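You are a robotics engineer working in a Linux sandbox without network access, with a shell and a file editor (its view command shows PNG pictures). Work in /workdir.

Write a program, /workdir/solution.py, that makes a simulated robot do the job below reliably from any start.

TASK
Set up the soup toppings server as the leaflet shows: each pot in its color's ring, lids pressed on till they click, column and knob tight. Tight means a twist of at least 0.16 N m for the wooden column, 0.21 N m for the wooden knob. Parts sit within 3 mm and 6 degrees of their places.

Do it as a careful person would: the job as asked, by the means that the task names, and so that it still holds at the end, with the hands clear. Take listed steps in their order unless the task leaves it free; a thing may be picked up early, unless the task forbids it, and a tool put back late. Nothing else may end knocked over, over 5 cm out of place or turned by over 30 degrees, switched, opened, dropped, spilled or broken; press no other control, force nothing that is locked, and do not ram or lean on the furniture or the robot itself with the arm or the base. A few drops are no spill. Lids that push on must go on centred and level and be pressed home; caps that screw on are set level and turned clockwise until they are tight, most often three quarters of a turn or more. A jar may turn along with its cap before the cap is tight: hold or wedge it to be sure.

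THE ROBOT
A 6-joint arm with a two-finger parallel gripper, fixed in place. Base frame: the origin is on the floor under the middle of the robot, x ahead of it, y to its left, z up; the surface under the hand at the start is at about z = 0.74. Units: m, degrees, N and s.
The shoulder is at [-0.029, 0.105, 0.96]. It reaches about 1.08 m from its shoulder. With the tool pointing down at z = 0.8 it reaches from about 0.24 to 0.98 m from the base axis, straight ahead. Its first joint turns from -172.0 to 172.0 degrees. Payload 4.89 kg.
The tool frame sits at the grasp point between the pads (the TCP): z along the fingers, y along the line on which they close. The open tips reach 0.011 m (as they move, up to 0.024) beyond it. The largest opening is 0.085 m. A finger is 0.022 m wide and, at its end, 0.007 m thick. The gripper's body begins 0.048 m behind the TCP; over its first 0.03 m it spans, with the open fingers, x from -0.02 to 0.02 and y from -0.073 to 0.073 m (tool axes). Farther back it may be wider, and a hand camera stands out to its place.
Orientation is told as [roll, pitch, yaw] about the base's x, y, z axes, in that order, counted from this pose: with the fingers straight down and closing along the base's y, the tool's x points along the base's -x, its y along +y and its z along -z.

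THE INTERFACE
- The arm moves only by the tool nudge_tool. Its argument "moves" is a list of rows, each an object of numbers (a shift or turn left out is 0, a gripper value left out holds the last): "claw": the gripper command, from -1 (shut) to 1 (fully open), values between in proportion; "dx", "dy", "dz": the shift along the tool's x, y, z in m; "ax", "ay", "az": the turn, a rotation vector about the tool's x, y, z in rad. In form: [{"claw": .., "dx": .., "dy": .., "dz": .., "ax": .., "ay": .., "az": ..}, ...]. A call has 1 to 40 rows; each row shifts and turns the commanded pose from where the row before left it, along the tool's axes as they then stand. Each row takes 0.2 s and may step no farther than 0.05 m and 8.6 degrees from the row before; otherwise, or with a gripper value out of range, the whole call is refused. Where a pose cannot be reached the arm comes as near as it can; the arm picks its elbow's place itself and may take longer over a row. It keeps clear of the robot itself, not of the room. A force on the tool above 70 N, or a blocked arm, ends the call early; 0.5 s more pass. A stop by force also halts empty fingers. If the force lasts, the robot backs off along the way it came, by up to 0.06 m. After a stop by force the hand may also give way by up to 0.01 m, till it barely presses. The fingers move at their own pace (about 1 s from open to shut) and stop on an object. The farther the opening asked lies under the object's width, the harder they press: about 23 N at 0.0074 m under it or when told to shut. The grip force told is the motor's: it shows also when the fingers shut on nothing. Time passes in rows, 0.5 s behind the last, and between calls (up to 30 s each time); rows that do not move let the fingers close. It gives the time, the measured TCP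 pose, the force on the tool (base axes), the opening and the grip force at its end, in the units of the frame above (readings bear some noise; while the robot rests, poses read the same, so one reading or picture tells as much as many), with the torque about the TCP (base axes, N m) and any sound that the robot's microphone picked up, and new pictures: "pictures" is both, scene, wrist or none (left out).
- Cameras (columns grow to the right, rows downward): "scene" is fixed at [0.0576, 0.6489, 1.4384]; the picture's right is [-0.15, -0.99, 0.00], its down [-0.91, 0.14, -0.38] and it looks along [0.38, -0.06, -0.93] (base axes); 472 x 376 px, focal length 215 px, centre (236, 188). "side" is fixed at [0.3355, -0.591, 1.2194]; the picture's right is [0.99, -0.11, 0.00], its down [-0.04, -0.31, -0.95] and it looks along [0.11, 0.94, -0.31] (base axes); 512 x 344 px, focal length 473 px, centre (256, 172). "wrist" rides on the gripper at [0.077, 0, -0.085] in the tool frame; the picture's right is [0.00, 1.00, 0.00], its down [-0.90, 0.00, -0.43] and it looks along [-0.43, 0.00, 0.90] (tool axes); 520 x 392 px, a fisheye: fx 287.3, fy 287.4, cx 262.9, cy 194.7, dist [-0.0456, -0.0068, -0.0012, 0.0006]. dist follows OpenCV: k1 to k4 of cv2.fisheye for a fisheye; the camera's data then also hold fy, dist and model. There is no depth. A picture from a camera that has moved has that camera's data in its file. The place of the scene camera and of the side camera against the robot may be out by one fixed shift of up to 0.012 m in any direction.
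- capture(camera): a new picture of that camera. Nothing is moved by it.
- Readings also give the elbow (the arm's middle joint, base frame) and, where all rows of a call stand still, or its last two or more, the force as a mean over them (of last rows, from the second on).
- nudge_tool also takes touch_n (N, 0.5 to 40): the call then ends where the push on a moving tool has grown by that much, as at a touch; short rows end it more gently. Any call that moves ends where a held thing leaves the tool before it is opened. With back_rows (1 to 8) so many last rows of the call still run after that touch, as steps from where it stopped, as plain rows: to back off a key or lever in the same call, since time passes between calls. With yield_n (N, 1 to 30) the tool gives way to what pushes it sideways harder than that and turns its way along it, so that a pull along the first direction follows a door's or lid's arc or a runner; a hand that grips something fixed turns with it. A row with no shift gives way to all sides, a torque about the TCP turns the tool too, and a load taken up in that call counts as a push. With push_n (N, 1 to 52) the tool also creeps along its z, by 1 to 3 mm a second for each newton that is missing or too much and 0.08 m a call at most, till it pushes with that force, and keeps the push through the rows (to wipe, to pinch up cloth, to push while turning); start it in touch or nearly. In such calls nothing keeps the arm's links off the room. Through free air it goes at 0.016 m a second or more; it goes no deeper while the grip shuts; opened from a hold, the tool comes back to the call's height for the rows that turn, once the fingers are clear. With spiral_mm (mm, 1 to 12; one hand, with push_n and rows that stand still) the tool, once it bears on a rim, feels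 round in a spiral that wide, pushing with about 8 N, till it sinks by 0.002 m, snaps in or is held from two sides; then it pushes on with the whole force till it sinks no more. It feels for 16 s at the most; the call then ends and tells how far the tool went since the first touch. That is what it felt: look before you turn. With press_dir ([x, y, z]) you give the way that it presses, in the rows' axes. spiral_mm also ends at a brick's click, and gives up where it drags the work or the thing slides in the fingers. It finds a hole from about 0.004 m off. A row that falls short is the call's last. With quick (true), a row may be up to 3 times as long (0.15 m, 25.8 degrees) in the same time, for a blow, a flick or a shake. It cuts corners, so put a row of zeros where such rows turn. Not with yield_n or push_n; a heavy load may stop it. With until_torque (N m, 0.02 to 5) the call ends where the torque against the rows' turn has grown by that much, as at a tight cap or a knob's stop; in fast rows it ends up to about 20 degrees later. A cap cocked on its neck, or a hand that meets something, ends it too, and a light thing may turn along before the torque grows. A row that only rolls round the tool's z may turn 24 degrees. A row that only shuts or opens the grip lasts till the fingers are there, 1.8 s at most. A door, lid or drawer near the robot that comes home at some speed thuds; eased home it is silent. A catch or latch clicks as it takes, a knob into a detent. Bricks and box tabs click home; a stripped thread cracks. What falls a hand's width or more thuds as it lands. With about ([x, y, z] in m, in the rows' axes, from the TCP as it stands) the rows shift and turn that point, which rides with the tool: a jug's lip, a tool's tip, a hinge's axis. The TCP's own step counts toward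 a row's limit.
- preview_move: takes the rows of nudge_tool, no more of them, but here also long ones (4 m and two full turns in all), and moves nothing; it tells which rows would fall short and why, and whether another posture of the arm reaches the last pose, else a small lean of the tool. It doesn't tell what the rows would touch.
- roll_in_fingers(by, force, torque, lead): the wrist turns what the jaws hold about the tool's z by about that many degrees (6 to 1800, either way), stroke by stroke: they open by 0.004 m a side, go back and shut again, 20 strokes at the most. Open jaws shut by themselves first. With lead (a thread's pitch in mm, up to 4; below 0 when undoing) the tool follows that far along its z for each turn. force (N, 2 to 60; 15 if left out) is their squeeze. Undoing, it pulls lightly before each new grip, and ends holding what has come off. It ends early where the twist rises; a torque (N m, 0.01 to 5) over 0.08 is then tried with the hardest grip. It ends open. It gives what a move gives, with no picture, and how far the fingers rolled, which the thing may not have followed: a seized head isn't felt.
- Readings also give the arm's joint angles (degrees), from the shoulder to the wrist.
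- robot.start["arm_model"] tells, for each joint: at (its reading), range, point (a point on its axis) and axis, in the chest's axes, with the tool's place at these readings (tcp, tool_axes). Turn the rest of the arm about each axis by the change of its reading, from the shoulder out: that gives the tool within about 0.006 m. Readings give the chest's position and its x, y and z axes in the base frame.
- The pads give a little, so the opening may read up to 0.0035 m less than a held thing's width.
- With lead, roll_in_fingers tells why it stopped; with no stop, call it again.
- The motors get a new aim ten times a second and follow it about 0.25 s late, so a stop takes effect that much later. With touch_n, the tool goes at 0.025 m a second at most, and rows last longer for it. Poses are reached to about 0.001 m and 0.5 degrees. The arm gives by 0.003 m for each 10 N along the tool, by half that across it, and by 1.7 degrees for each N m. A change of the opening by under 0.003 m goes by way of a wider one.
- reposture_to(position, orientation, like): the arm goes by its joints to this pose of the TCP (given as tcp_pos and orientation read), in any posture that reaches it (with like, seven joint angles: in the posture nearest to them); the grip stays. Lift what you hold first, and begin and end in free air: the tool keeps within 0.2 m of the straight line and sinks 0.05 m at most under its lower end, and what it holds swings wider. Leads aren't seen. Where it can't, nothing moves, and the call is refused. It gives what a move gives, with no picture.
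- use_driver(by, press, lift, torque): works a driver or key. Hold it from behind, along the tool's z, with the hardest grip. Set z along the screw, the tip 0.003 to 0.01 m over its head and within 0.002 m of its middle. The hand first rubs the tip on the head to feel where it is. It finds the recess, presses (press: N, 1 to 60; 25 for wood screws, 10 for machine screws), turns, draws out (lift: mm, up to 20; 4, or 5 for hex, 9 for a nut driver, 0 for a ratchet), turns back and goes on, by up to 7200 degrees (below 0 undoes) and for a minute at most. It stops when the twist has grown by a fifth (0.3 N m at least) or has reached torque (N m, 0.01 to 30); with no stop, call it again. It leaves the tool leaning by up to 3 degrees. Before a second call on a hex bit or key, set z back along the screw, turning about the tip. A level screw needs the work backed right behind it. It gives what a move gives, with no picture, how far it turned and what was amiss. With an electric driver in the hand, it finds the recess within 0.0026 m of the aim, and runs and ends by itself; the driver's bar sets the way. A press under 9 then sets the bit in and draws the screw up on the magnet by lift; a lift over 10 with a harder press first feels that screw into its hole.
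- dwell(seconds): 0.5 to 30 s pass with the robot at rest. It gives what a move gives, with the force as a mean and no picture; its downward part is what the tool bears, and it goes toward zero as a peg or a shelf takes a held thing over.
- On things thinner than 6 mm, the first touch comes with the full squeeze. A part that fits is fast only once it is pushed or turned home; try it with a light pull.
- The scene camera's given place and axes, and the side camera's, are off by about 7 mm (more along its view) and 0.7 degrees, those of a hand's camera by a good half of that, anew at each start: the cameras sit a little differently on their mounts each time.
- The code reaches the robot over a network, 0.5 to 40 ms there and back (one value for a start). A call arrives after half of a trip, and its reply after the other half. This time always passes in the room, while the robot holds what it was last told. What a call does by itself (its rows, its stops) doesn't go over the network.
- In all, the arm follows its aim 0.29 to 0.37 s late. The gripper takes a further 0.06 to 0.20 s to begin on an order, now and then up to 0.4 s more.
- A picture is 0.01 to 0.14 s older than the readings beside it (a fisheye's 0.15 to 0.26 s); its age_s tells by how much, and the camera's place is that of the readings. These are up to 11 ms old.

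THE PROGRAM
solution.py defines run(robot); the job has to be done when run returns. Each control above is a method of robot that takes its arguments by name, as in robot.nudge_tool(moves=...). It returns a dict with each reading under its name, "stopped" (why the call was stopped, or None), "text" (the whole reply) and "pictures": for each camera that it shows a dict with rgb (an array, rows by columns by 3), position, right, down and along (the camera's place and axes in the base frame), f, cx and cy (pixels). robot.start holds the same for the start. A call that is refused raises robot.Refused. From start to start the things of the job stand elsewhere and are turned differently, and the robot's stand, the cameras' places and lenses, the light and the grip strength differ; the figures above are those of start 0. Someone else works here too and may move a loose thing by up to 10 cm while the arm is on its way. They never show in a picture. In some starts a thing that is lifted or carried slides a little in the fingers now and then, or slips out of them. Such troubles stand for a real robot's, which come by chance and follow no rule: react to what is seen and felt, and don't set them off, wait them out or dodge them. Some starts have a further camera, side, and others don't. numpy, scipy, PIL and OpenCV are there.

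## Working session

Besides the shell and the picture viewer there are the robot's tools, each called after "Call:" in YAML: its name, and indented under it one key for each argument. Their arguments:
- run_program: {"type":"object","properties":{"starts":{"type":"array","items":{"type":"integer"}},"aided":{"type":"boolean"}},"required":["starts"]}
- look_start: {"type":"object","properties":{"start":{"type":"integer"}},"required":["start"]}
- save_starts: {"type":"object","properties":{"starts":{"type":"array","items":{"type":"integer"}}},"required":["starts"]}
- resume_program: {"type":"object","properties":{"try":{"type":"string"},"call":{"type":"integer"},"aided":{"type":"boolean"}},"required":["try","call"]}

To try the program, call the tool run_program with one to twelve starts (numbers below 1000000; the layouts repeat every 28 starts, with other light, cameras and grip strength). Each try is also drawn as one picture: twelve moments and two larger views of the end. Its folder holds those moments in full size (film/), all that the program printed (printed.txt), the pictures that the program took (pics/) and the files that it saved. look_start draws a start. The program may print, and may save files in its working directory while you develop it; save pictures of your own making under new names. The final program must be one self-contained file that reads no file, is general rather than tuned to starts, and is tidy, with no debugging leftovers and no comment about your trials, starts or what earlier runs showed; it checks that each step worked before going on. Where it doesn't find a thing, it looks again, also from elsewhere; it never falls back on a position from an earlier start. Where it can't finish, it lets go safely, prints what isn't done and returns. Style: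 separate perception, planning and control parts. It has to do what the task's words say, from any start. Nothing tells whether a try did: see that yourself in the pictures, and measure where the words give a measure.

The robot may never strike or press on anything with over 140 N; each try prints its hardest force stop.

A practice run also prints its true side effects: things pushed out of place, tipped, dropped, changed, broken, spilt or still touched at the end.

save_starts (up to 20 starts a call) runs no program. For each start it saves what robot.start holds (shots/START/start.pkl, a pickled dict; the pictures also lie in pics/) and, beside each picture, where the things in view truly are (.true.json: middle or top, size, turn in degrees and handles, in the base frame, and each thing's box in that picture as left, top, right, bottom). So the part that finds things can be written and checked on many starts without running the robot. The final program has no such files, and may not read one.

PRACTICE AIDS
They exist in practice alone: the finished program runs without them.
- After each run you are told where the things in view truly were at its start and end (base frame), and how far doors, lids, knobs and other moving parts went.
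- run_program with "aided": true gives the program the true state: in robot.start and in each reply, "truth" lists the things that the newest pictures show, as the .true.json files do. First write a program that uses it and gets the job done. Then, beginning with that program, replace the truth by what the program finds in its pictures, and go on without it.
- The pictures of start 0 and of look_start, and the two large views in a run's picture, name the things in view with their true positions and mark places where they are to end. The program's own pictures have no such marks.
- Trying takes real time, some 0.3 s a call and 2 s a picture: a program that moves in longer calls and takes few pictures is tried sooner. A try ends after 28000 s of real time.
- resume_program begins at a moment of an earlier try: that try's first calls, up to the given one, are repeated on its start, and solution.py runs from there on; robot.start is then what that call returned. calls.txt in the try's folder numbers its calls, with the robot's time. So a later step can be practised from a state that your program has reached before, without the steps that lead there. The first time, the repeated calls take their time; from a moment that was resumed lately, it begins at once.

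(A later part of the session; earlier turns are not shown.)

```bash
cd /workdir && cat src/e_find.py
```

```text
# ======================================================================================
# Perception: finding and measuring the things
# ======================================================================================

def ramp(values, low, high):
    return np.clip((values - low) / (high - low), 0, 1)


def to_hsv(rgb):
    """Hue in degrees, saturation and value from 0 to 1."""
    flat = np.asarray(rgb, np.float32).reshape(-1, 1, 3) / 255
    return np.moveaxis(cv2.cvtColor(flat, cv2.COLOR_RGB2HSV).reshape(np.shape(rgb)), -1, 0)


def chroma(rgb):
    """The colour without its brightness."""
    levels = np.log(rgb + 8)
    return levels - levels.mean(axis=-1, keepdims=True)


def paleness(rgb):
    _, saturation, value = to_hsv(rgb)
    return ramp(saturation, 0.36, 0.22) * ramp(value, 0.15, 0.3)


def tint(rgb, colour):
    """How much each pixel has the colour's hue."""
    hue, saturation, _ = to_hsv(rgb)
    width = {"yellow": 10, "orange": 9, "red": 12}.get(colour, 30)
    return np.exp(-0.5 * (wrap(hue - HUES[colour]) / width) ** 2) * ramp(saturation, 0.12, 0.4)


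def wood_colour(view):
    rgb = view.image[::5, ::5][view.free[::5, ::5] > 0]
    hue, saturation, value = to_hsv(rgb)
    wood = (hue > 10) & (hue < 45) & (saturation > 0.3) & (saturation < 0.75) & (value > 0.2)
    return np.median(rgb[wood] if wood.sum() > 20 else rgb, axis=0)


def relative_levels(view):
    """The logarithm of each pixel's colour over that of the table's wood."""
    return np.log((view.image + 8) / (wood_colour(view) + 8)).astype(np.float32)


def vividness(view):
    hue, _, value = to_hsv(view.image)
    white = paleness(view.image) * ramp(value, 0.45, 0.65) * ramp(np.abs(wrap(hue - HUES["purple"])), 60, 90)
    apart = np.linalg.norm(chroma(view.image) - chroma(wood_colour(view)), axis=2)
    return ramp(apart, 0.12, 0.35) * (1 - white)


def whiteness(view):
    return relative_levels(view)[..., 2]


def darkness(view):
    """How much darker each pixel is than the wood round it."""
    grey = np.array([0.3, 0.59, 0.11])
    around = np.minimum(cv2.medianBlur((view.rgb @ grey).astype(np.uint8), 51), 1.15 * wood_colour(view) @ grey)
    return ramp(np.log((around + 8) / (view.image @ grey + 8)), 0.05, 0.6)


def dark_wood(view):
    """How much each pixel is both darker and redder than the wood round it; a shadow is only darker."""
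    red, green, _ = cv2.split(cv2.GaussianBlur(view.image, (0, 0), 1.0) + 4)
    ratio = np.clip(300 * np.log(red / green), 0, 255).astype(np.uint8)
    return np.sqrt(darkness(view) * ramp((ratio.astype(float) - cv2.medianBlur(ratio, 51)) / 300, 0.01, 0.11))


@functools.lru_cache(maxsize=32)
def woodiness(view):
    apart = np.linalg.norm(chroma(view.image) - chroma(wood_colour(view)), axis=2)
    return ramp(relative_levels(view).mean(axis=2), -0.9, -0.6) * ramp(apart, 0.4, 0.25)


class Plan:
    """A square grid on the table, onto which pictures are laid as if seen from above."""

    COARSE = 8

    def __init__(self, centre, half, cell=0.0025):
        self.cell = cell
        count = int(np.ceil(2 * half / cell / self.COARSE))
        ticks = (np.arange(count) - (count - 1) / 2) * cell * self.COARSE
        self.coarse = np.stack(np.meshgrid(centre[0] + ticks, centre[1] + ticks), axis=-1)
        self.xy = self.fine(self.coarse)

    def fine(self, values):
        return cv2.resize(values.astype(np.float32), None, fx=self.COARSE, fy=self.COARSE)

    def lay(self, view, image, z):
        """The image's values on the level z, and how well the view shows each cell."""
        points = np.dstack([self.coarse, np.full(self.coarse.shape[:2], z)])
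        pixels = self.fine(view.project(points))
        steepness = self.fine(unit(points - view.eye)[..., 2] ** 4)
        return (cv2.remap(image.astype(np.float32), pixels, None, cv2.INTER_LINEAR),
                cv2.remap(view.free, pixels, None, cv2.INTER_NEAREST) * steepness)

    def offsets(self, radius):
        """The places (x, y, 0) of a kernel's cells."""
        size = int(radius / self.cell) + 2
        y, x = np.mgrid[-size:size + 1, -size:size + 1] * self.cell
        return np.dstack([x, y, 0 * x])

    @staticmethod
    def _filter(values, kernel):
        return cv2.filter2D(values.astype(np.float32), -1, kernel.astype(np.float32), borderType=cv2.BORDER_CONSTANT)

    def mosaic(self, views, images, z):
        """The images laid on the level z: their weighted sum and the sum of the weights."""
        laid = [self.lay(view, image, z) for view, image in zip(views, images)]
        return sum(values * weight for values, weight in laid), sum(weight for _, weight in laid)

    def mean(self, mosaic, kernel):
        """The mosaic's mean over the kernel's area round every cell."""
        return self._filter(mosaic[0], kernel) / (self._filter(mosaic[1], kernel) + 0.03 * kernel.sum())

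    def band(self, inner, outer):
        radius = np.linalg.norm(self.offsets(outer), axis=2)
        return (radius >= inner) & (radius <= outer)

    def quarters(self, inner, outer):
        x, y, _ = np.moveaxis(self.offsets(outer), 2, 0)
        return [self.band(inner, outer) & side for side in (x >= abs(y), -x >= abs(y), y >= abs(x), -y >= abs(x))]

    def circle_votes(self, views, images, z, size):
        """How much of a circle round each cell runs along edges of the pictures."""
        straight = diagonal = weight = 0
        for view, image in zip(views, images):
            values, w = self.lay(view, image, z)
            gx, gy = cv2.Sobel(values, -1, 1, 0, scale=1 / 8), cv2.Sobel(values, -1, 0, 1, scale=1 / 8)
            xx, yy, xy = (np.einsum("ijk,ijk->ij", a, b) for a, b in ((gx, gx), (gy, gy), (gx, gy)))
            scale = w / (xx + yy + 0.06 ** 2)
            straight, diagonal, weight = straight + (xx - yy) * scale, diagonal + 2 * xy * scale, weight + w
        x, y, _ = np.moveaxis(self.offsets(size + self.cell), 2, 0)
        radius, angle = np.hypot(x, y), np.arctan2(y, x)
        kernel = np.exp(-0.5 * ((radius - size) / (0.6 * self.cell)) ** 2)
        kernel /= kernel.sum()
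        votes = self._filter(straight, kernel * np.cos(2 * angle)) + self._filter(diagonal, kernel * np.sin(2 * angle))
        return votes / (self._filter(weight, kernel) + 0.15)

    def peaks(self, score, apart, least, count):
        """The cells with the highest scores, best first."""
        left, found = score.copy(), []
        while len(found) < count and left.max() > least:
            found.append(np.unravel_index(np.argmax(left), left.shape))
            left[np.linalg.norm(self.xy - self.xy[found[-1]], axis=-1) < apart] = -np.inf
        return found


RING_TOPS = np.array([apply(place, circle(0.0277, 0.008)) for place in RING_PLACES])


def ring_tints(pose, view):
    """How much of each ring has its own colour in the picture."""
    points = apply(pose, RING_TOPS)
    rgb, seen = view.sample(view.project(points)), view.shows(points)
    return np.array([np.mean(tint(rgb[i], colour) * seen[i]) for i, colour in enumerate(HUES)])


def find_server(view, table):
    """The server's rough pose from one picture, with a score; (None, 0) where it does not show."""
    plan = Plan(view.on_level(view.centre, table), 0.8, 0.004)
    pale = plan.mosaic([view], [paleness(view.image)], table + SLAB_HEIGHT)
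    contrast = plan.mean(pale, plan.band(0, 0.11)) - plan.mean(pale, plan.band(0.122, 0.145))
    best = None, 0.0
    for cell in plan.peaks(contrast, 0.08, 0.15, 5):
        pose = shift(*plan.xy[cell], table + SLAB_HEIGHT)
        for step, yaws in ((0.0, range(0, 360, 6)), (0.006, (-6, 0, 6)), (0.003, (-3, 0, 3)), (0.0015, (-1, 0, 1))):
            shifts = set(itertools.product((-step, 0, step), (-step, 0, step), (0,)))
            pose = max((moved(pose, s) @ turn("z", yaw) for s in sorted(shifts) for yaw in yaws),
                       key=lambda p: ring_tints(p, view).sum())
        score = float(np.sort(ring_tints(pose, view))[:4].mean())
        if score > best[1]:
            best = pose, score
    return best


def showing(views, server):
    """The views that show most of the server."""
    return [view for view in views if view.shows(apply(server, circle(SLAB.radius))).mean() > 0.6]


def fit_server(server, views, others):
    """The server's pose fitted to the views from a rough one."""
    server = slide_search(SERVER, server, views, 0.016, step=0.002, blur=2.5, spacing=0.004, others=others)
    return fit_edges(SERVER, server, views, (0.01, 0.01, 0, 0, 0, 3), (4, 2.5, 1.5, 1), spacing=0.004, others=others)


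def calibrate(server, views):
    """The server's pose and the hand camera's mount, fitted to views from several sides."""
    server = fit_edges(SERVER, server, views, (0.01, 0.01, 0.005, 0, 0, 3), blurs=(6, 4), spacing=0.004)
    server = fit_edges(SERVER, server, views, (0.01, 0.01, 0.01, 0, 0, 3), blurs=(4, 2.5, 1.5, 1, 0.7),
                       mount_spread=(0.004, 0.5), spacing=0.003)
    return server, views[0].mount


def server_is_at(server, view, others):
    """Whether a close view shows the server at this pose."""
    pose = fit_edges(SERVER, server, [view], (0.003, 0.003, 0, 0, 0, 2), (4, 2, 1), spacing=0.003, others=others)
    match = edge_score(SERVER, pose, [view], spacing=0.003, others=others)
    print("SERVER", np.round(place_of(inverse(server) @ pose) * 1000, 1), round(wrap(yaw_of(pose) - yaw_of(server)), 2), round(match, 2))
    return match > 0.25 and np.linalg.norm(apply(pose, RING_TOPS) - apply(server, RING_TOPS), axis=2).max() < 0.002


def find_leaflet(views, server, facing):
    """The pose of the leaflet that stands somewhere behind the server."""
    images = [(paleness(view.image) * ramp(whiteness(view), 0.3, 0.6)).astype(np.float32) for view in views]

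    def score(poses, inset):
        half = LEAFLET_WIDTH / 2
        lower = [(np.array([0, y, 0]), LEAFLET_SLOPE) for y in np.linspace(-0.9 * half, 0.9 * half, 8)]
        sides = [(s * LEAFLET_SLOPE + (0, side * half, 0), np.array([0, -side, 0]))
                 for s in (0.02, 0.05, 0.08) for side in (-1, 1)]
        points = np.array([[p + inset * inward, p - inset * inward] for p, inward in lower + sides])
        points = np.einsum("nij,pkj->npki", poses[:, :3, :3], points) + poses[:, None, None, :3, 3]
        total = count = 0
        for view, image in zip(views, images):
            pixels = view.project(points)
            values, seen = view.sample(pixels, image), view.sample(pixels, view.free).min(axis=2)
            seen *= view.in_picture(pixels).all(axis=2)
            total, count = total + (values[..., 0] - values[..., 1]) * seen, count + seen
        return (total / (count + 0.3)).mean(axis=1)

    pose = shift(*server[:2, 3], server[2, 3] - SLAB_HEIGHT) @ turn("z", facing) @ shift(0.28)
    for step, counts, twist, turns in ((0.02, (9, 11), 5.0, 6), (0.007, (3, 3), 1.5, 3), (0.002, (4, 4), 0.4, 4)):
        grid = itertools.product(*(range(-n, n + 1) for n in counts + (turns,)))
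        twists = {k: turn("z", k * twist) for k in range(-turns, turns + 1)}
        poses = np.array([pose @ shift(i * step, j * step) @ twists[k] for i, j, k in grid])
        pose = poses[np.argmax(score(poses, step + 0.002))]
    return pose


@dataclasses.dataclass
class Look:
    """How a kind of part stands out from the table."""
    feature: object
    bands: list               # height, the band that has the feature, and the bands that have not
    rim: tuple = ()           # radius and height of a clear circle
    may_lean: bool = False    # it may rest with one side on a board's edge
    contrast: float = 10.0    # the colour step that makes an edge
    match: float = 0.33       # the least share of its outline that must lie on edges


LOOKS = {
    "pot": Look(vividness, [(0.015, (0, 0.022), (0.035, 0.05)), (0.045, (0, 0.024), (0.03, 0.045))],
                (0.025, 0.0475), may_lean=True),
    "lid": Look(whiteness, [(0.011, (0.019, 0.027), (0, 0.013), (0.034, 0.042))],
                (0.029, 0.011), may_lean=True, match=0.38),
    "dish": Look(whiteness, [(0.02, (0, 0.045), (0.056, 0.07))], (0.05, 0.022), may_lean=True),
    "column": Look(dark_wood, [(h, (0, 0.01), (0.018, 0.032)) for h in (0.015, 0.04, 0.065, 0.09)]),
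    "spoon": Look(dark_wood, [(h, (0, 0.007), (0.012, 0.022)) for h in (0.01, 0.022)], match=0.3),
    "knob": Look(dark_wood, [(0.01, (0, 0.009), (0.018, 0.03)), (0.03, (0, 0.013), (0.02, 0.032))],
                 (0.014, 0.036), contrast=5.0, match=0.36),
}


def free_cells(kind, views, plan, scene, without):
    """Where on the table a part of this kind may be, given the known things."""
    size = SHAPES[kind].radius
    wood = plan.mosaic(views, [woodiness(view) for view in views], scene.table)
    free = plan.mean(wood, plan.band(size + 0.004, size + 0.05)) > 0.3
    free &= scene.leaflet_distance(np.dstack([plan.xy, np.full(free.shape, scene.table)])) > 0.01
    for shape, pose in scene.solids(without):
        free &= np.linalg.norm(plan.xy - apply(pose, shape.height / 2 * UP)[:2], axis=2) > shape.radius + 0.006
    return free


def spot_standing(kind, views, plan, table, allowed, count):
    """Rough poses where the pictures suggest a standing part of this kind, best first."""
    look = LOOKS[kind]
    features = [look.feature(view) for view in views]
    contrasts = []
    for height, inside, *outside in look.bands:
        mosaic = plan.mosaic(views, features, table + BOARD / 2 + height)
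        areas = [plan.band(*band) for band in outside] if look.rim else plan.quarters(*outside[0])
        around = np.max([plan.mean(mosaic, area) for area in areas], axis=0)
        contrasts.append(np.clip(plan.mean(mosaic, plan.band(*inside)) - around, 0, 1))
    score = (np.mean(contrasts, axis=0) + np.min(contrasts, axis=0)) / 2
    if look.rim:
        levels = [relative_levels(view) for view in views]
        radius, height = look.rim
        votes = np.max([plan.circle_votes(views, levels, table + foot + height, radius) for foot in (0, BOARD)], axis=0)
        score = np.sqrt(cv2.dilate(score, np.ones((3, 3))) * np.maximum(votes, 0))
    return [shift(*plan.xy[cell], table + BOARD / 2) for cell in plan.peaks(score * allowed, 0.03, 0.1, count)]


def spot_lying(kind, views, plan, table, allowed, count):
    """The same for a part that lies on its side."""
    shape = SHAPES[kind]
    level = table + BOARD / 2 + shape.radius
    mosaic = plan.mosaic(views, [LOOKS[kind].feature(view) for view in views], level)
    offsets = plan.offsets(np.hypot(shape.height / 2, shape.radius) + 0.015)
    stances = [turn("z", yaw) @ turn("y", 90) @ shift(z=-shape.height / 2) for yaw in range(0, 360, 20)]
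    contrasts = []
    for stance in stances:
        gap = shape.distance(apply(inverse(stance), offsets))
        contrasts.append(plan.mean(mosaic, gap < 0.001) - plan.mean(mosaic, (gap > 0.004) & (gap < 0.014)))
    score, best = np.max(contrasts, axis=0), np.argmax(contrasts, axis=0)
    return [shift(*plan.xy[cell], level) @ stances[best[cell]] for cell in plan.peaks(score * allowed, 0.03, 0.2, count)]


def best_views(part, views, count=5):
    """The nearest of the views that show the part."""
    shown = [view for view in views if view.shows(part.middle, 12)]
    return sorted(shown, key=lambda view: np.linalg.norm(view.eye - part.middle))[:count]


def neighbours(part, solids, reach=0.13):
    return [(shape, pose) for shape, pose in solids if flat_distance(place_of(pose), part.middle) < reach + shape.radius]


def fit_options(part, others):
    return dict(others=neighbours(part, others), contrast=LOOKS[part.kind].contrast,
                spacing=0.002 if part.shape.radius > 0.02 else 0.0012)


def blurs_for(part, views, reach=0.004):
    """Blurs, in pixels, for a fit that starts up to reach away."""
    widest = max(reach * view.focal[0] / np.linalg.norm(view.eye - part.middle) for view in views)
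    return np.geomspace(np.clip(widest, 3.0, 9.0), 0.8, 5 if widest > 5 else 4)


def measure_standing(part, views, others, level_enough):
    options, blurs = fit_options(part, others), blurs_for(part, views)
    top = shift(z=part.shape.height)
    upright = frame(place_of(part.pose @ top), swing(part.pose[:3, 2], UP) @ part.pose[:3, :3]) @ inverse(top)
    levels = [fit_edges(part.body, moved(upright, dz * UP), views, (0.004, 0.004, 0.004, 0, 0, 0), blurs, **options)
              for dz in (-BOARD / 2, BOARD / 2)]
    level, match = max(((p, edge_score(part.body, p, views, **options)) for p in levels), key=lambda item: item[1])
    best = level, match
    if LOOKS[part.kind].may_lean and 0.15 < match < level_enough:
        leaning = [level @ top @ turn("z", a) @ turn("x", 14) @ turn("z", -a) @ inverse(top) for a in range(0, 360, 45)]
        leaning = [fit_edges(part.body, p, views, (0.008, 0.008, 0.005, 8, 8, 0), blurs[:2], **options) for p in leaning]
        for start in sorted(leaning, key=lambda p: -edge_score(part.body, p, views, **options))[:2] + [part.pose]:
            pose = fit_edges(part.body, start, views, (0.008, 0.008, 0.005, 10, 10, 0), blurs[1:], **options)
            score = edge_score(part.body, pose, views, **options)
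            if 5 < tilt_of(pose) < 30 and score > max(best[1], match + 0.02):
                best = pose, score
    return best


def measure_lying(part, views, others):
    options, blurs = fit_options(part, others), blurs_for(part, views)
    middle = shift(z=part.shape.height / 2)
    fits = []
    for yaw in (0, -25, 25, 180, 155, 205):
        start = part.pose @ middle @ turn("x", yaw) @ inverse(middle)
        start = slide_search(part.body, start, views, 0.008, step=0.002, blur=2.0, **options)
        pose = fit_edges(part.body, start, views, (0.008, 0.008, 0.005, 10, 10, 15), blurs, **options)
        fits.append((frame(place_of(pose), (turn("z", bearing(pose[:3, 2])) @ turn("y", tilt_of(pose)))[:3, :3]),
                     edge_score(part.body, pose, views, **options)))
    return max(fits, key=lambda item: item[1])


def measure(part, views, others, level_enough=1.0):
    """The part fitted to the views from its present pose; no lean is tried if it matches that well when level."""
    if part.lying:
        pose, match = measure_lying(part, views, others)
    else:
        pose, match = measure_standing(part, views, others, level_enough)
    return dataclasses.replace(part, pose=pose, match=match, views=views)


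def pot_side(pose, view, heights, others):
    """The colours of a pot's wall every two degrees round it, and how squarely the view shows them."""
    points = apply(pose, np.array([circle(0.0252, height, 180) for height in heights]))
    facing = np.sum(unit(view.eye - points) * (circle(1.0, 0, 180) @ pose[:3, :3].T), axis=2)
    weight = ramp(facing, 0.15, 0.8) * view.shows(points)
    for shape, where in others:
        back = inverse(where)
        weight[weight > 0] *= ~shape.hides(apply(back, points[weight > 0]), apply(back, view.eye))
    return view.sample(view.project(points)), weight.min(axis=0) / np.linalg.norm(view.eye - place_of(pose))


def pot_tints(part, others):
    """How well the pot's wall matches each colour."""
    total, count = np.zeros(len(HUES)), 1e-6
    for view in part.views:
        rgb, weight = pot_side(part.pose, view, (0.008, 0.011, 0.039, 0.042), neighbours(part, others))
        total += [np.sum(tint(rgb, colour).mean(axis=0) * weight) for colour in HUES]
        count += weight.sum()
    return dict(zip(HUES, total / count))


def read_label(part, views, others):
    """The pot's pose turned so that the label lies on its -y, and whether the views settle that."""
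    total, weight = np.zeros(180), np.zeros(180)
    for view in views:
        pose = fit_edges(part.body, part.pose, [view], (0.001, 0.001, 0, 0, 0, 0), (1.5, 0.8), **fit_options(part, others))
        rgb, w = pot_side(pose, view, (0.020, 0.023, 0.026, 0.029, 0.038, 0.041), neighbours(part, others))
        band, wall = chroma(rgb[:4].mean(axis=0)), chroma(rgb[4:].mean(axis=0))
        paper = ramp(np.linalg.norm(band - wall, axis=1) / np.maximum(np.linalg.norm(wall, axis=1), 0.3), 0.25, 0.7)
        total, weight = total + paper * w ** 2, weight + w ** 2
    yaws = np.arange(0, 360, 0.5)
    label = ramp(np.abs(wrap(np.arange(0, 360, 2) - yaws[:, None] + 90)), LABEL_ARC / 2 + 3, LABEL_ARC / 2 - 3)
    misfit = np.sum(weight * (label - total / np.maximum(weight, 1e-9)) ** 2, axis=1)
    yaw = np.degrees(np.angle(np.sum(np.exp(1j * np.radians(yaws) - (misfit - misfit.min()) / 0.5))))
    margin = misfit[np.abs(wrap(yaws - yaw)) > 9].min() - misfit.min()
    return part.pose @ turn("z", yaw), float(margin)


def is_credible(part, scene, without=None):
    """Whether the part, as measured, matches the pictures, rests on the table or a board, and overlaps nothing."""
    axis = apply(part.pose, np.linspace(0.1, 0.9, 4)[:, None] * part.shape.height * UP)
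    gap = min(shape.distance(apply(inverse(pose), axis)).min() for shape, pose in scene.solids(without))
    return (part.match >= LOOKS[part.kind].match and -0.007 < part.lowest - scene.table < BOARD + 0.007
            and gap > 0.5 * part.shape.outline[1, 0])


def detect(kind, views, plan, scene, count, without=None, fallen=False):
    """Up to count parts of this kind where no known thing is, best first; if fallen, they may lie on their side."""
    look, others = LOOKS[kind], scene.solids(without)
    allowed, found = free_cells(kind, views, plan, scene, without), []
    masked = [view.masked(others) for view in views]
    for spot in (spot_standing, spot_lying)[:1 + fallen]:
        if len(found) >= count:
            break
        for pose in spot(kind, masked, plan, scene.table, allowed, count + 10):
            part = Part(kind, pose, in_holder=kind == "spoon" and spot is spot_standing)
            shown = best_views(part, views)
            if len(shown) < 2:
                continue
            part = measure(part, shown, others, look.match + 0.08)
            if is_credible(part, scene, without):
                part.pose = moved(part.pose, max(scene.table - part.lowest, 0) * UP)
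                found = sorted(found + [part], key=lambda p: -p.match)
                found = [p for i, p in enumerate(found)
                         if all(flat_distance(p.middle, q.middle) > p.shape.radius + 0.01 for q in found[:i])]
            if len(found) >= count and found[count - 1].match > look.match + 0.05:
                break
    return found[:count]


def name_colours(scene):
    """Gives each loose pot one of the colours that are left, so that they match best as a whole."""
    pots = scene.loose("pot")
    taken = [pot.colour for pot in scene.all_of("pot") if pot.placed]
    left = [colour for colour in HUES if colour not in taken]
    tints = [pot_tints(pot, scene.solids(pot)) for pot in pots]
    costs = np.array([[-np.log(tint_of[colour] + 0.01) for colour in left] for tint_of in tints]).reshape(len(pots), len(left))
    for row, column in zip(*linear_sum_assignment(costs)):
        pots[row].colour = left[column]


def has_colour(pot, colour, others):
    tints = pot_tints(pot, others)
    return tints[colour] > 0.3 * max(tints.values())


def read_bowl(part, views):
    """The spoon's pose turned so that its bowl spreads along its x."""
    ring = circle(1.0, count=20)
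    outline, tangents = ring @ BOWL_AXES + BOWL_HEIGHT * UP, unit(np.cross(UP, ring) @ BOWL_AXES)

    def support(pose):
        points, total = apply(pose, outline), 0.0
        for view in views:
            if view.shows(points).all():
                probe = EdgeProbe(view, points, tangents @ pose[:3, :3].T, 4, 10.0)
                total += probe.support(np.zeros(len(points)), 1.5)
        return total

    poses = [part.pose @ turn("z", yaw) for yaw in range(0, 180, 3)]
    scores = np.array([support(pose) for pose in poses])
    return poses[np.argmax(sum(np.roll(scores, k) for k in range(-3, 4)))]


def match_of(part, views, others):
    return edge_score(part.body, part.pose, views, **fit_options(part, others))


def examine(part, views, scene):
    """The part as close views show it, at or near its known place; None if the last view does not show it there."""
    others = scene.solids(part)
    options = fit_options(part, others)
    pose = slide_search(part.body, part.pose, views, 0.012, step=0.0015, blur=2.0, **options)
    earlier = part.views[:3] if flat_distance(place_of(pose), place_of(part.pose)) < 0.004 else []
    seen = measure(dataclasses.replace(part, pose=pose), views + earlier, others)
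    for level in (scene.table, scene.table + BOARD):
        if tilt_of(seen.pose) < 1 and abs(seen.lowest - level) < 0.003:
            rested = moved(seen.pose, (level - seen.lowest) * UP)
            seen.pose = fit_edges(part.body, rested, views, (0.002, 0.002, 0, 0, 0, 0), (2.0, 1.2, 0.8), **options)
    seen.match = match_of(seen, views[-1:], others)
    seen.pose = moved(seen.pose, max(scene.table - seen.lowest, 0) * UP)
    return seen if seen.match > 0.85 * LOOKS[part.kind].match else None


def measure_hold(part, hold, view):
    """The held part's pose in the tool frame, allowing for a slide in the fingers, and how well it matches."""
    views, options = [view.from_tool()], fit_options(part, [])
    pinch = shift(z=fingertip_reach(view.opening) - 0.008)

    def fit(start, blurs):
        pose = fit_edges(part.body, start, views, (0.003, 0.0006, 0.003, 1.5, 5, 0), blurs, **options)
        return pose, edge_score(part.body, pose, views, **options)

    best = fit(hold, (4, 2.5, 1.5, 1.0, 0.8))
    least = best[1] + 0.04
    for pivot in (0, -10, 10, -20, 20):
        start = pinch @ turn("y", pivot) @ inverse(pinch) @ hold
        start = slide_search(part.body, start, views, 0.018, axes=np.eye(3)[::2], blur=2.5, **options)
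        pose, match = fit(start, (3, 1.8, 1.0, 0.8))
        if match > max(least, best[1]):
            best = pose, match
    pose, match = best
    offset = apply(pose @ inverse(hold), place_of(pinch)) - place_of(pinch)
    if np.linalg.norm(offset) < 0.004 and angle_between(pose[:3, 2], hold[:3, 2]) < 4:
        pose = moved(hold, 0.4 * offset * (1, 0, 1))    # this little is mostly the error of a single view
    return pose, match


def measure_seated(part, seat, views, others, rise=0.002):
    """The part's pose as the views show it at its seat, and how well it matches; only a spoon can lean there."""
    seated, lean = dataclasses.replace(part, pose=seat), 3.0 * (part.kind == "spoon")
    pose = fit_edges(part.body, seat, views, (0.002, 0.002, rise, lean, lean, 0), blurs_for(seated, views, 0.003),
                     **fit_options(seated, others))
    return pose, match_of(dataclasses.replace(part, pose=pose), views, others)
```

```bash
cd /workdir && cat src/g_kinematics.py src/h_planner.py src/i_control.py
```

```text
# ======================================================================================
# Planning: reach
# ======================================================================================

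POINTING_DOWN = frame(axes=np.diag([-1.0, 1.0, -1.0]))


def tool_pose(position, yaw, pitch=0.0, roll=0.0):
    """A tool pose that points down, then leans about its own y (pitch) and x (roll).

    With pitch 0 the hand camera stands behind the TCP and looks along the yaw.
    """
    return frame(position) @ turn("z", yaw) @ POINTING_DOWN @ turn("y", pitch) @ turn("x", roll)


class Kinematics:
    """The arm's build, taken from the robot's own model. The methods take one pose or an array of them."""

    def __init__(self, start):
        model = start["arm_model"]
        chest = frame(start["chest position"], np.array(start["chest axes"]).T)
        points, axes = apply(chest, model["point"]), np.array(model["axis"]) @ chest[:3, :3].T
        across = axes[1]
        self.origin = np.r_[points[0, :2], points[1, 2]]
        self.length = sum(np.linalg.norm(np.cross(points[b] - points[a], across)) for a, b in ((1, 3), (3, 4)))
        self.offset = (points[5] - self.origin) @ across
        self.side = (points[5] - points[4]) @ across
        self.link = abs((points[6] - points[5]) @ axes[5])
        self.hand = (apply(chest, model["tcp"]) - points[5]) @ axes[6]
        self.roll_limit = min(np.abs(model["range"][6])) - 8

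    def wrist(self, poses):
        """The wrist's three joints, from the hand back to the forearm."""
        z = poses[..., :3, 2]
        centre = poses[..., :3, 3] - self.hand * z
        x, y, _ = np.moveaxis(centre - self.origin, -1, 0)
        pan = np.arctan2(y, x) - np.arcsin(self.offset / np.maximum(np.hypot(x, y), abs(self.offset)))
        across = np.stack([-np.sin(pan), np.cos(pan), 0 * pan], axis=-1)
        middle = centre - self.link * unit(np.cross(z, across))
        return centre, middle, middle - self.side * across

    def roll(self, poses):
        """The last joint's angle."""
        centre, middle, _ = self.wrist(poses)
        x, y = (np.sum(poses[..., :3, i] * (centre - middle), axis=-1) for i in (0, 1))
        return np.degrees(np.arctan2(y, -x))

    def spare(self, poses):
        """How far the arm is from being stretched out or folded."""
        span = np.sqrt(np.sum((self.wrist(poses)[2] - self.origin) ** 2, axis=-1) - (self.offset - self.side) ** 2)
        return np.minimum(self.length - span, span - 0.2)

    def reaches(self, poses, spare=0.012):
        return (self.spare(poses) >= spare) & (np.abs(self.roll(poses)) <= self.roll_limit)

    def drawn_in(self, pose, by=0.0):
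        """The pose drawn toward the robot by so much, and farther till it is within reach; the roll stays."""
        inward = unit((self.origin - place_of(pose)) * (1, 1, 0))
        poses = (moved(pose, (by + extra) * inward) for extra in np.arange(0, 0.3, 0.01))
        near = next((p for p in poses if self.spare(p) >= 0.012), pose)
        return near @ turn("z", wrap(self.roll(pose) - self.roll(near)))

    def line(self, a, b, step, twist):
        """The poses from a to b in even steps, with the wrist rolling the way that its joint allows."""
        span, rolls = place_of(b) - place_of(a), (self.roll(a), self.roll(b))
        lean = Rotation.from_matrix(swing(a[:3, 2], b[:3, 2])).as_rotvec()
        count = int(np.ceil(max(np.linalg.norm(span) / step, 1)))
        count = max(count, int(np.hypot(rolls[1] - rolls[0], np.degrees(np.linalg.norm(lean))) / twist))
        while True:
            shares = np.linspace(0, 1, count + 1)[:, None]
            poses = np.tile(a, (count + 1, 1, 1))
            poses[:, :3, 3] += shares * span
            poses[:, :3, :3] = Rotation.from_rotvec(shares * lean).as_matrix() @ a[:3, :3]
            missing = np.radians(np.linspace(*rolls, count + 1) - self.roll(poses))
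            poses[:, :3, :3] = poses[:, :3, :3] @ Rotation.from_rotvec(missing[:, None] * UP).as_matrix()
            turns = Rotation.from_matrix(poses[:, :3, :3])
            if np.degrees((turns[:-1].inv() * turns[1:]).magnitude().max()) <= twist:
                return poses
            count += 1


# ======================================================================================
# Planning: grips, view points and routes
# ======================================================================================

FULL_OPENING = 0.085
HAND_CAMERA = np.array([0.077, 0.0, -0.085])
CLEAR_SIGHT = unit([-0.30, 0.0, 0.95])      # the hand camera's line of sight that the fingers hide least
STANDOFF = 0.07                             # a grip is approached, and left, from this far along the tool
LIFT = 0.035                                # a part is first lifted straight up by this much
HOVER = 0.025                               # and is looked at this far over where it goes in
YAWS = np.arange(0, 360, 10)
TURNS = np.array([turn("z", yaw) for yaw in YAWS])


@dataclasses.dataclass
class Handling:
    """How a kind of part is held and set in its place."""
    width: float          # between the pads
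    tips: float           # the fingertips' height over the part's foot
    entry: float          # how far over its seat the part meets its ring, rim, stud or socket
    thread: float = 0.0   # how far over its seat its thread stops it
    tight: float = 0.0    # the twist (N m) at which it is tight
    spare: tuple = (0.014, 0.007)   # by how much the fingers may be wider than the part on their way to it

    @property
    def release(self):
        return self.width + 0.007


HANDLING = {
    "pot": Handling(0.050, 0.027, 0.010),
    "lid": Handling(0.0586, 0.0015, 0.0078),
    "column": Handling(0.024, 0.076, 0.010, thread=0.004, tight=0.16),
    "dish": Handling(0.005, 0.0105, 0.016, spare=(0.011,)),
    "knob": Handling(0.028, 0.025, 0.012, thread=0.007, tight=0.21),
    "spoon": Handling(0.009, 0.058, 0.028, spare=(0.023,)),
}


@dataclasses.dataclass
class Grip:
    tool: np.ndarray      # the tool's pose in the part's frame
    opening: float        # on the way to the part
    turn: np.ndarray      # how the part will be turned on its seat
    cost: float


def side_grip(kind, pitch=0.0):
    """The tool's pose in the part's frame with the pads on both sides of the part, leaning by pitch."""
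    handling = HANDLING[kind]
    # A leaning pad meets the part near its lower corner; on a spoon it must stay clear of the bowl.
    off_middle = 0.0 if kind == "spoon" else 0.007 * np.clip(pitch / 15, -1, 1)
    height = handling.tips + (0.004 * abs(np.sin(np.radians(pitch))) if off_middle else 0.0)
    return tool_pose(height * UP, 0, pitch) @ shift(off_middle, 0, -fingertip_reach(handling.width))


@functools.cache
def grips_of(kind):
    """All the tool poses in the part's frame that hold it, by style and yaw, and which of them may be used."""
    if kind == "dish":
        wall = shift(0, -0.038, HANDLING[kind].tips) @ POINTING_DOWN @ turn("x", -38)
        styles = [wall @ turn("z", flip) @ shift(z=-fingertip_reach(HANDLING[kind].width)) for flip in (0, 180)]
        return TURNS @ np.array(styles)[:, None], np.ones((2, len(YAWS)), bool)
    pitches = np.array([0, 8, -8, 16, -16, 24, -24, 32, -32, 40, -40, 50, -50])
    usable = (np.abs(pitches)[:, None] > 30) | (YAWS % 180 == 0) | (kind != "spoon")
    return TURNS @ np.array([side_grip(kind, pitch) for pitch in pitches])[:, None], usable


@functools.cache
def hand_spheres(opening):
    """Spheres (x, y, z, radius) in the tool frame that outline the hand."""
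    half, tip = opening / 2, fingertip_reach(opening)
    finger = [(x, half + y, tip - z, 0.0) for x in (-0.011, -0.004, 0.004, 0.011)
              for y, z in ((0, 0), (0.007, 0), (0.014, 0.007), (0.014, 0.017), (0.015, 0.027), (0, 0.013), (0, 0.026))]
    knuckle = np.array([0, half + 0.0165, tip - 0.042, 0.0135])
    top = np.array([0, 0.0495 + 0.07 * opening, -0.065 - 0.3 * opening, 0.0135])
    finger += list(np.linspace(knuckle, top, 6)) + [(0, 0.4 * half + 0.008, -0.048, 0.019), (0, 0.035, -0.08, 0.028)]
    body = [(0, 0, -0.075, 0.028), (0, 0, -0.115, 0.043), (0, 0, -0.155, 0.048), (0, 0, -0.2, 0.055),
            (0.082, 0, -0.098, 0.024), (0.055, 0, -0.117, 0.022), (-0.042, 0, -0.097, 0.02), (-0.042, 0, -0.115, 0.02)]
    return np.concatenate([finger, np.array(finger) * (1, -1, 1, 1), body])


def raised(poses, height):
    return shift(z=height) @ poses


class Planner:
    """Chooses tool poses and ways that the arm reaches and that keep clear of the scene."""

    MARGIN = 0.015
    OVER_LOOSE_THINGS = 0.045

    def __init__(self, kinematics, scene):
        self.kinematics, self.scene = kinematics, scene

    def clearance(self, poses, opening, part=None, hold=None, floor=0.0):
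        """For each pose, how near the hand comes to anything but the part; with hold, the part is in the hand."""
        poses = np.asarray(poses)
        spheres = hand_spheres(round(opening, 3))
        if hold is not None:
            spheres = np.r_[spheres, np.c_[apply(hold, part.shape.hull), np.zeros(len(part.shape.hull))]]
        points = spheres[:, :3] @ poses[:, :3, :3].transpose(0, 2, 1) + poses[:, None, :3, 3]
        radii = spheres[:, 3]
        height = (points[..., 2] - radii - np.where(radii > 0, BOARD, 0)).min(axis=1) - self.scene.table - floor
        # The table's height is known well, so the fingertips may come much nearer to it.
        gap = height if floor else height * 10
        gap = np.minimum(gap, (self.scene.leaflet_distance(points) - radii).min(axis=1))
        wrist = self.kinematics.wrist(poses)
        forearm = [wrist[2] + length * unit((self.kinematics.origin - wrist[2]) * (1, 1, 0)) for length in (0.08, 0.16)]
        gap = np.minimum(gap, self.scene.leaflet_distance(np.stack([*wrist, *forearm], axis=1)).min(axis=1) - 0.06)
        for shape, where in self.scene.solids(part):
            near = np.linalg.norm(poses[:, :3, 3] - place_of(where), axis=1) < 0.2 + shape.radius + shape.height
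            distances = shape.distance(apply(inverse(where), points[near])) - radii
            gap[near] = np.minimum(gap[near], distances.min(axis=1, initial=np.inf))
        return gap

    def is_free(self, pose, opening):
        return self.kinematics.reaches(pose) and self.clearance([pose], opening, floor=0.03)[0] > self.MARGIN

    def _costs(self, tools, usable, part, openings, rise):
        """The cost of each tool pose at the part, with the way along the tool and straight up by rise."""
        tools, costs = tools.reshape(-1, 4, 4), np.full(usable.size, np.inf)
        ways = np.array([tools @ shift(z=-back) for back in (0, 0.012, 0.03, STANDOFF)])
        lifts = np.array([raised(tools, height) for height in (0, rise / 2, rise)])
        chosen = usable.ravel() & self.kinematics.reaches(np.r_[ways, lifts]).all(axis=0)
        if chosen.any():
            gaps = [self.clearance(poses[:, chosen].reshape(-1, 4, 4), opening, part).reshape(len(poses), -1)
                    for poses, opening in zip((ways, lifts), openings)]
            gap = np.concatenate(gaps).min(axis=0)
            lean = np.degrees(np.arccos(np.clip(-tools[chosen, 2, 2], -1, 1)))
            costs[chosen] = np.where(gap > 0.001, 8 * np.clip(1 - gap / 0.011, 0, 1) ** 2 + (lean / 20) ** 2, np.inf)
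        return costs.reshape(usable.shape)

    def choose_grip(self, part, seat, present, shunned=(), on_server=True):
        """The best grip that takes the part from where it is to the seat; None if there is none.

        shunned are the places where a fingertip has met something.
        """
        handling = HANDLING[part.kind]
        tools, usable = grips_of(part.kind)
        to_screw = on_server and handling.tight > 0
        if to_screw:
            tools, usable = tools[:1], usable[:1]
        picks, places = part.pose @ tools, seat @ tools
        options = np.array([self._costs(picks, usable, part, (handling.width + spare, handling.width), LIFT) + 1.5 * i
                            for i, spare in enumerate(handling.spare)])
        pick = options.min(axis=0) + np.abs(self.kinematics.roll(picks) - self.kinematics.roll(present)) / 300
        if part.kind != "dish":
            pick += 12 * np.abs(picks[..., 2, 1])
        for direction in shunned:
            pick += 20 * (np.abs(picks[..., :3, 1] @ direction) > 0.85)
        place = self._costs(places, np.ones_like(usable), part, (handling.release, handling.width),
                            handling.entry + HOVER)
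        if to_screw:
            place += (self.kinematics.roll(places) + self.kinematics.roll_limit) / 100
        turned = YAWS[None, :] - YAWS[:, None]
        total = pick[:, :, None] + place[:, None, :]
        total += np.abs(self.kinematics.roll(picks)[:, :, None] - self.kinematics.roll(places)[:, None, :]) / 300
        if on_server and part.kind == "pot":
            total += 2.5 * (turned != 0)
        if on_server and part.kind == "spoon":
            total += 10 * (turned % 180 != 0)
        style, i, j = np.unravel_index(np.argmin(total), total.shape)
        if not np.isfinite(total[style, i, j]):
            return None
        opening = handling.width + handling.spare[np.argmin(options[:, style, i])]
        return Grip(tools[style, i], opening, turn("z", turned[i, j]), float(total[style, i, j]))

    def roll_room(self, part, tool, angle):
        """By how much of the angle the hand can roll round the part from this pose, with its fingers open."""
        steps = np.linspace(0, angle, int(abs(angle) / 5) + 2)
        poses = np.array([tool @ turn("z", step) for step in steps])
        fine = np.abs(self.kinematics.roll(tool) + steps) <= self.kinematics.roll_limit
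        fine &= self.clearance(poses, HANDLING[part.kind].release, part) > 0.002
        return float(steps[max(np.cumprod(fine).sum() - 1, 0)])

    def choose_stroke(self, part, angle):
        """An upright tool pose on the part from which the hand rolls by as much of the angle as it can."""
        tools = frame(place_of(part.pose)) @ TURNS @ side_grip(part.kind)
        tools = tools[self.kinematics.reaches(tools)]
        rooms = np.abs([self.roll_room(part, tool, angle) for tool in tools])
        gaps = self.clearance(tools, HANDLING[part.kind].release, part)
        return tools[np.argmax(rooms + 500 * np.minimum(gaps, 0.01))]

    def choose_clearing(self, part):
        """A free, level place within easy reach, where a part can be set down to be taken anew."""
        def room(pose):
            return min(flat_distance(place_of(pose), place_of(where)) - shape.radius
                       for shape, where in self.scene.solids(part))

        def merit(pose):
            return min(room(pose), 0.12) - 0.3 * abs(flat_distance(place_of(pose), self.kinematics.origin) - 0.58)

        return max((pose for pose in self.scene.clearings if room(pose) > 0.04), key=merit, default=None)

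    def viewpoint(self, point, yaw, distance, opening, pitch=0.0, roll=0.0):
        """A free tool pose from which the camera sees the point, as much like the wish as can be; or None."""
        changes = itertools.product((0, -15, 15, -30, 30, -50, 50), (0, -15, 15, -30), (0, 0.04, 0.08, 0.14))
        for aside, lean, farther in sorted(changes, key=lambda c: abs(c[0]) / 15 + abs(c[1]) / 10 + c[2] / 0.03):
            tool = tool_pose((0, 0, 0), yaw + aside, pitch + lean, roll)
            tool = moved(tool, point - apply(tool, HAND_CAMERA + (distance + farther) * CLEAR_SIGHT))
            if self.is_free(tool, opening):
                return tool
        return None

    def beside(self, tool, opening, present):
        """A free pose for a second look at what lies under the tool; or None."""
        poses = [tool @ shift(x, y, -back) for x, y in ((0, 0.07), (0, -0.07), (-0.05, 0), (0.06, 0))
                 for back in (0.04, 0.08)]
        poses[:4] = sorted(poses[:4], key=lambda pose: round(flat_distance(place_of(pose), place_of(present)), 1))
        return next((pose for pose in poses if self.is_free(pose, opening)), None)

    def route(self, start, goal, opening, part=None, hold=None):
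        """The corners of a clear way from start to goal, no higher than it must be; None if there is none."""
        kinematics = self.kinematics

        def least(a, b, floor=0.0):
            poses = kinematics.line(a, b, 0.012, 8.0)
            if (kinematics.spare(poses[1:-1]) < 0.004).any():
                return -np.inf
            return self.clearance(poses, opening, part, hold, floor).min()

        ends = np.minimum(self.clearance([start, goal], opening, part, hold), self.MARGIN) - 0.002
        if flat_distance(place_of(start), place_of(goal)) < 0.1 and least(start, goal) >= ends.min():
            return [goal]
        if least(start, goal, self.OVER_LOOSE_THINGS) >= 2 * self.MARGIN:
            return [goal]
        for height in max(start[2, 3], goal[2, 3]) + np.arange(0, 0.36, 0.02):
            first, last = (kinematics.drawn_in(raised(pose, height - pose[2, 3])) for pose in (start, goal))
            if least(start, first) < ends[0] or least(last, goal) < ends[1]:
                continue
            line = kinematics.line(first, last, 0.012, 8.0)
            for corners in ([first, last], [first, kinematics.drawn_in(line[len(line) // 2], 0.12), last]):
                if all(least(a, b, self.OVER_LOOSE_THINGS) >= self.MARGIN for a, b in zip(corners, corners[1:])):
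                    return corners + [goal]
        return None


# ======================================================================================
# Control
# ======================================================================================

class Trouble(Exception):
    """A step did not work."""


class Dropped(Trouble):
    """The held part has left the fingers."""


class Arm:
    """Moves the tool, and keeps the newest readings."""

    MAX_ROWS = 40

    def __init__(self, robot):
        self.robot = robot
        self.kinematics = Kinematics(robot.start)
        self.reading = robot.start
        self.mount = np.eye(4)
        self.sounds = ""
        self.carrying = False

    @property
    def pose(self):
        axes = Rotation.from_euler("xyz", self.reading["orientation"], degrees=True).as_matrix()
        return frame(self.reading["tcp_pos"], axes) @ POINTING_DOWN

    @property
    def opening(self):
        return self.reading["gripper_width"]

    @property
    def snapped(self):
        """Whether a lid has clicked since the sounds were last cleared."""
        return "snap" in self.sounds

    def call(self, name, **arguments):
        """Runs one control; returns why it was stopped, or None."""
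        self.reading = getattr(self.robot, name)(**arguments)
        self.sounds += str(self.reading.get("heard") or "")
        if self.carrying and "left the tool" in (self.reading["stopped"] or ""):
            raise Dropped("the part slipped out of the fingers")
        return self.reading["stopped"]

    def run_rows(self, rows, **options):
        for first in range(0, len(rows), self.MAX_ROWS):
            if self.call("nudge_tool", moves=rows[first:first + self.MAX_ROWS], **options):
                break
        return self.reading["stopped"]

    def move(self, *targets, step=0.045, twist=8.0, opening=None, rest=1, **options):
        """Goes from the measured pose through the targets, pausing at each."""
        rows = []
        for start, target in zip((self.pose, *targets), targets):
            poses = self.kinematics.line(start, target, step, twist)
            for change in np.linalg.inv(poses[:-1]) @ poses[1:]:
                values = np.r_[place_of(change), Rotation.from_matrix(change[:3, :3]).as_rotvec()]
                rows.append(dict(zip(("dx", "dy", "dz", "ax", "ay", "az"), map(float, values))))
            rows += [{} for _ in range(rest)]
        if opening is not None:
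            rows[0]["claw"] = self.claw(opening)
        return self.run_rows(rows, **options)

    def slide(self, offset, step=0.002, **options):
        """Shifts the tool along the base's axes, on top of whatever it presses with."""
        count = int(np.ceil(np.linalg.norm(offset) / step + 1e-9))
        row = dict(zip(("dx", "dy", "dz"), map(float, self.pose[:3, :3].T @ offset / count)))
        return self.run_rows([dict(row) for _ in range(count)], **options)

    def settle(self, target, point=(0, 0, 0), within=0.0004, **options):
        """Goes to the target, and corrects till a point of the tool stands over its place."""
        stopped = self.move(target, step=0.01, **options)
        for _ in range(6):
            error = apply(target, point) - apply(self.pose, point)
            if stopped or (np.hypot(*error[:2]) < within and abs(error[2]) < 0.001):
                break
            stopped = self.slide(0.6 * error, **options)
        return stopped

    def roll(self, angle, pace=23.0, **options):
        """Rolls the tool about its z, by up to pace degrees a row; a positive angle screws in."""
        count = int(np.ceil(abs(angle) / pace + 1e-9))
        return self.run_rows([{"az": float(np.radians(angle / count))} for _ in range(count)], **options)

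    @staticmethod
    def claw(opening):
        return float(np.clip(2 * opening / FULL_OPENING - 1, -1, 1))

    def set_opening(self, opening):
        self.run_rows([{"claw": self.claw(opening)}])
        return self.opening

    def force(self):
        """The mean force on the tool at rest."""
        self.call("dwell", seconds=0.8)
        return np.array(self.reading.get("mean force", self.reading["force"]), float)

    def twist(self, count):
        """The mean of so many readings of the torque against screwing in, the newest reading first."""
        values = [self.reading["ft_torque"][2]]
        while len(values) < count:
            self.call("dwell", seconds=0.5)
            values.append(self.reading["ft_torque"][2])
        return float(np.mean(values))

    def view(self):
        """The hand camera's picture, once the arm has come to rest."""
        self.run_rows([{}], pictures="wrist")
        return View(self.reading["pictures"]["wrist"], self.pose, self.opening, self.mount)
```

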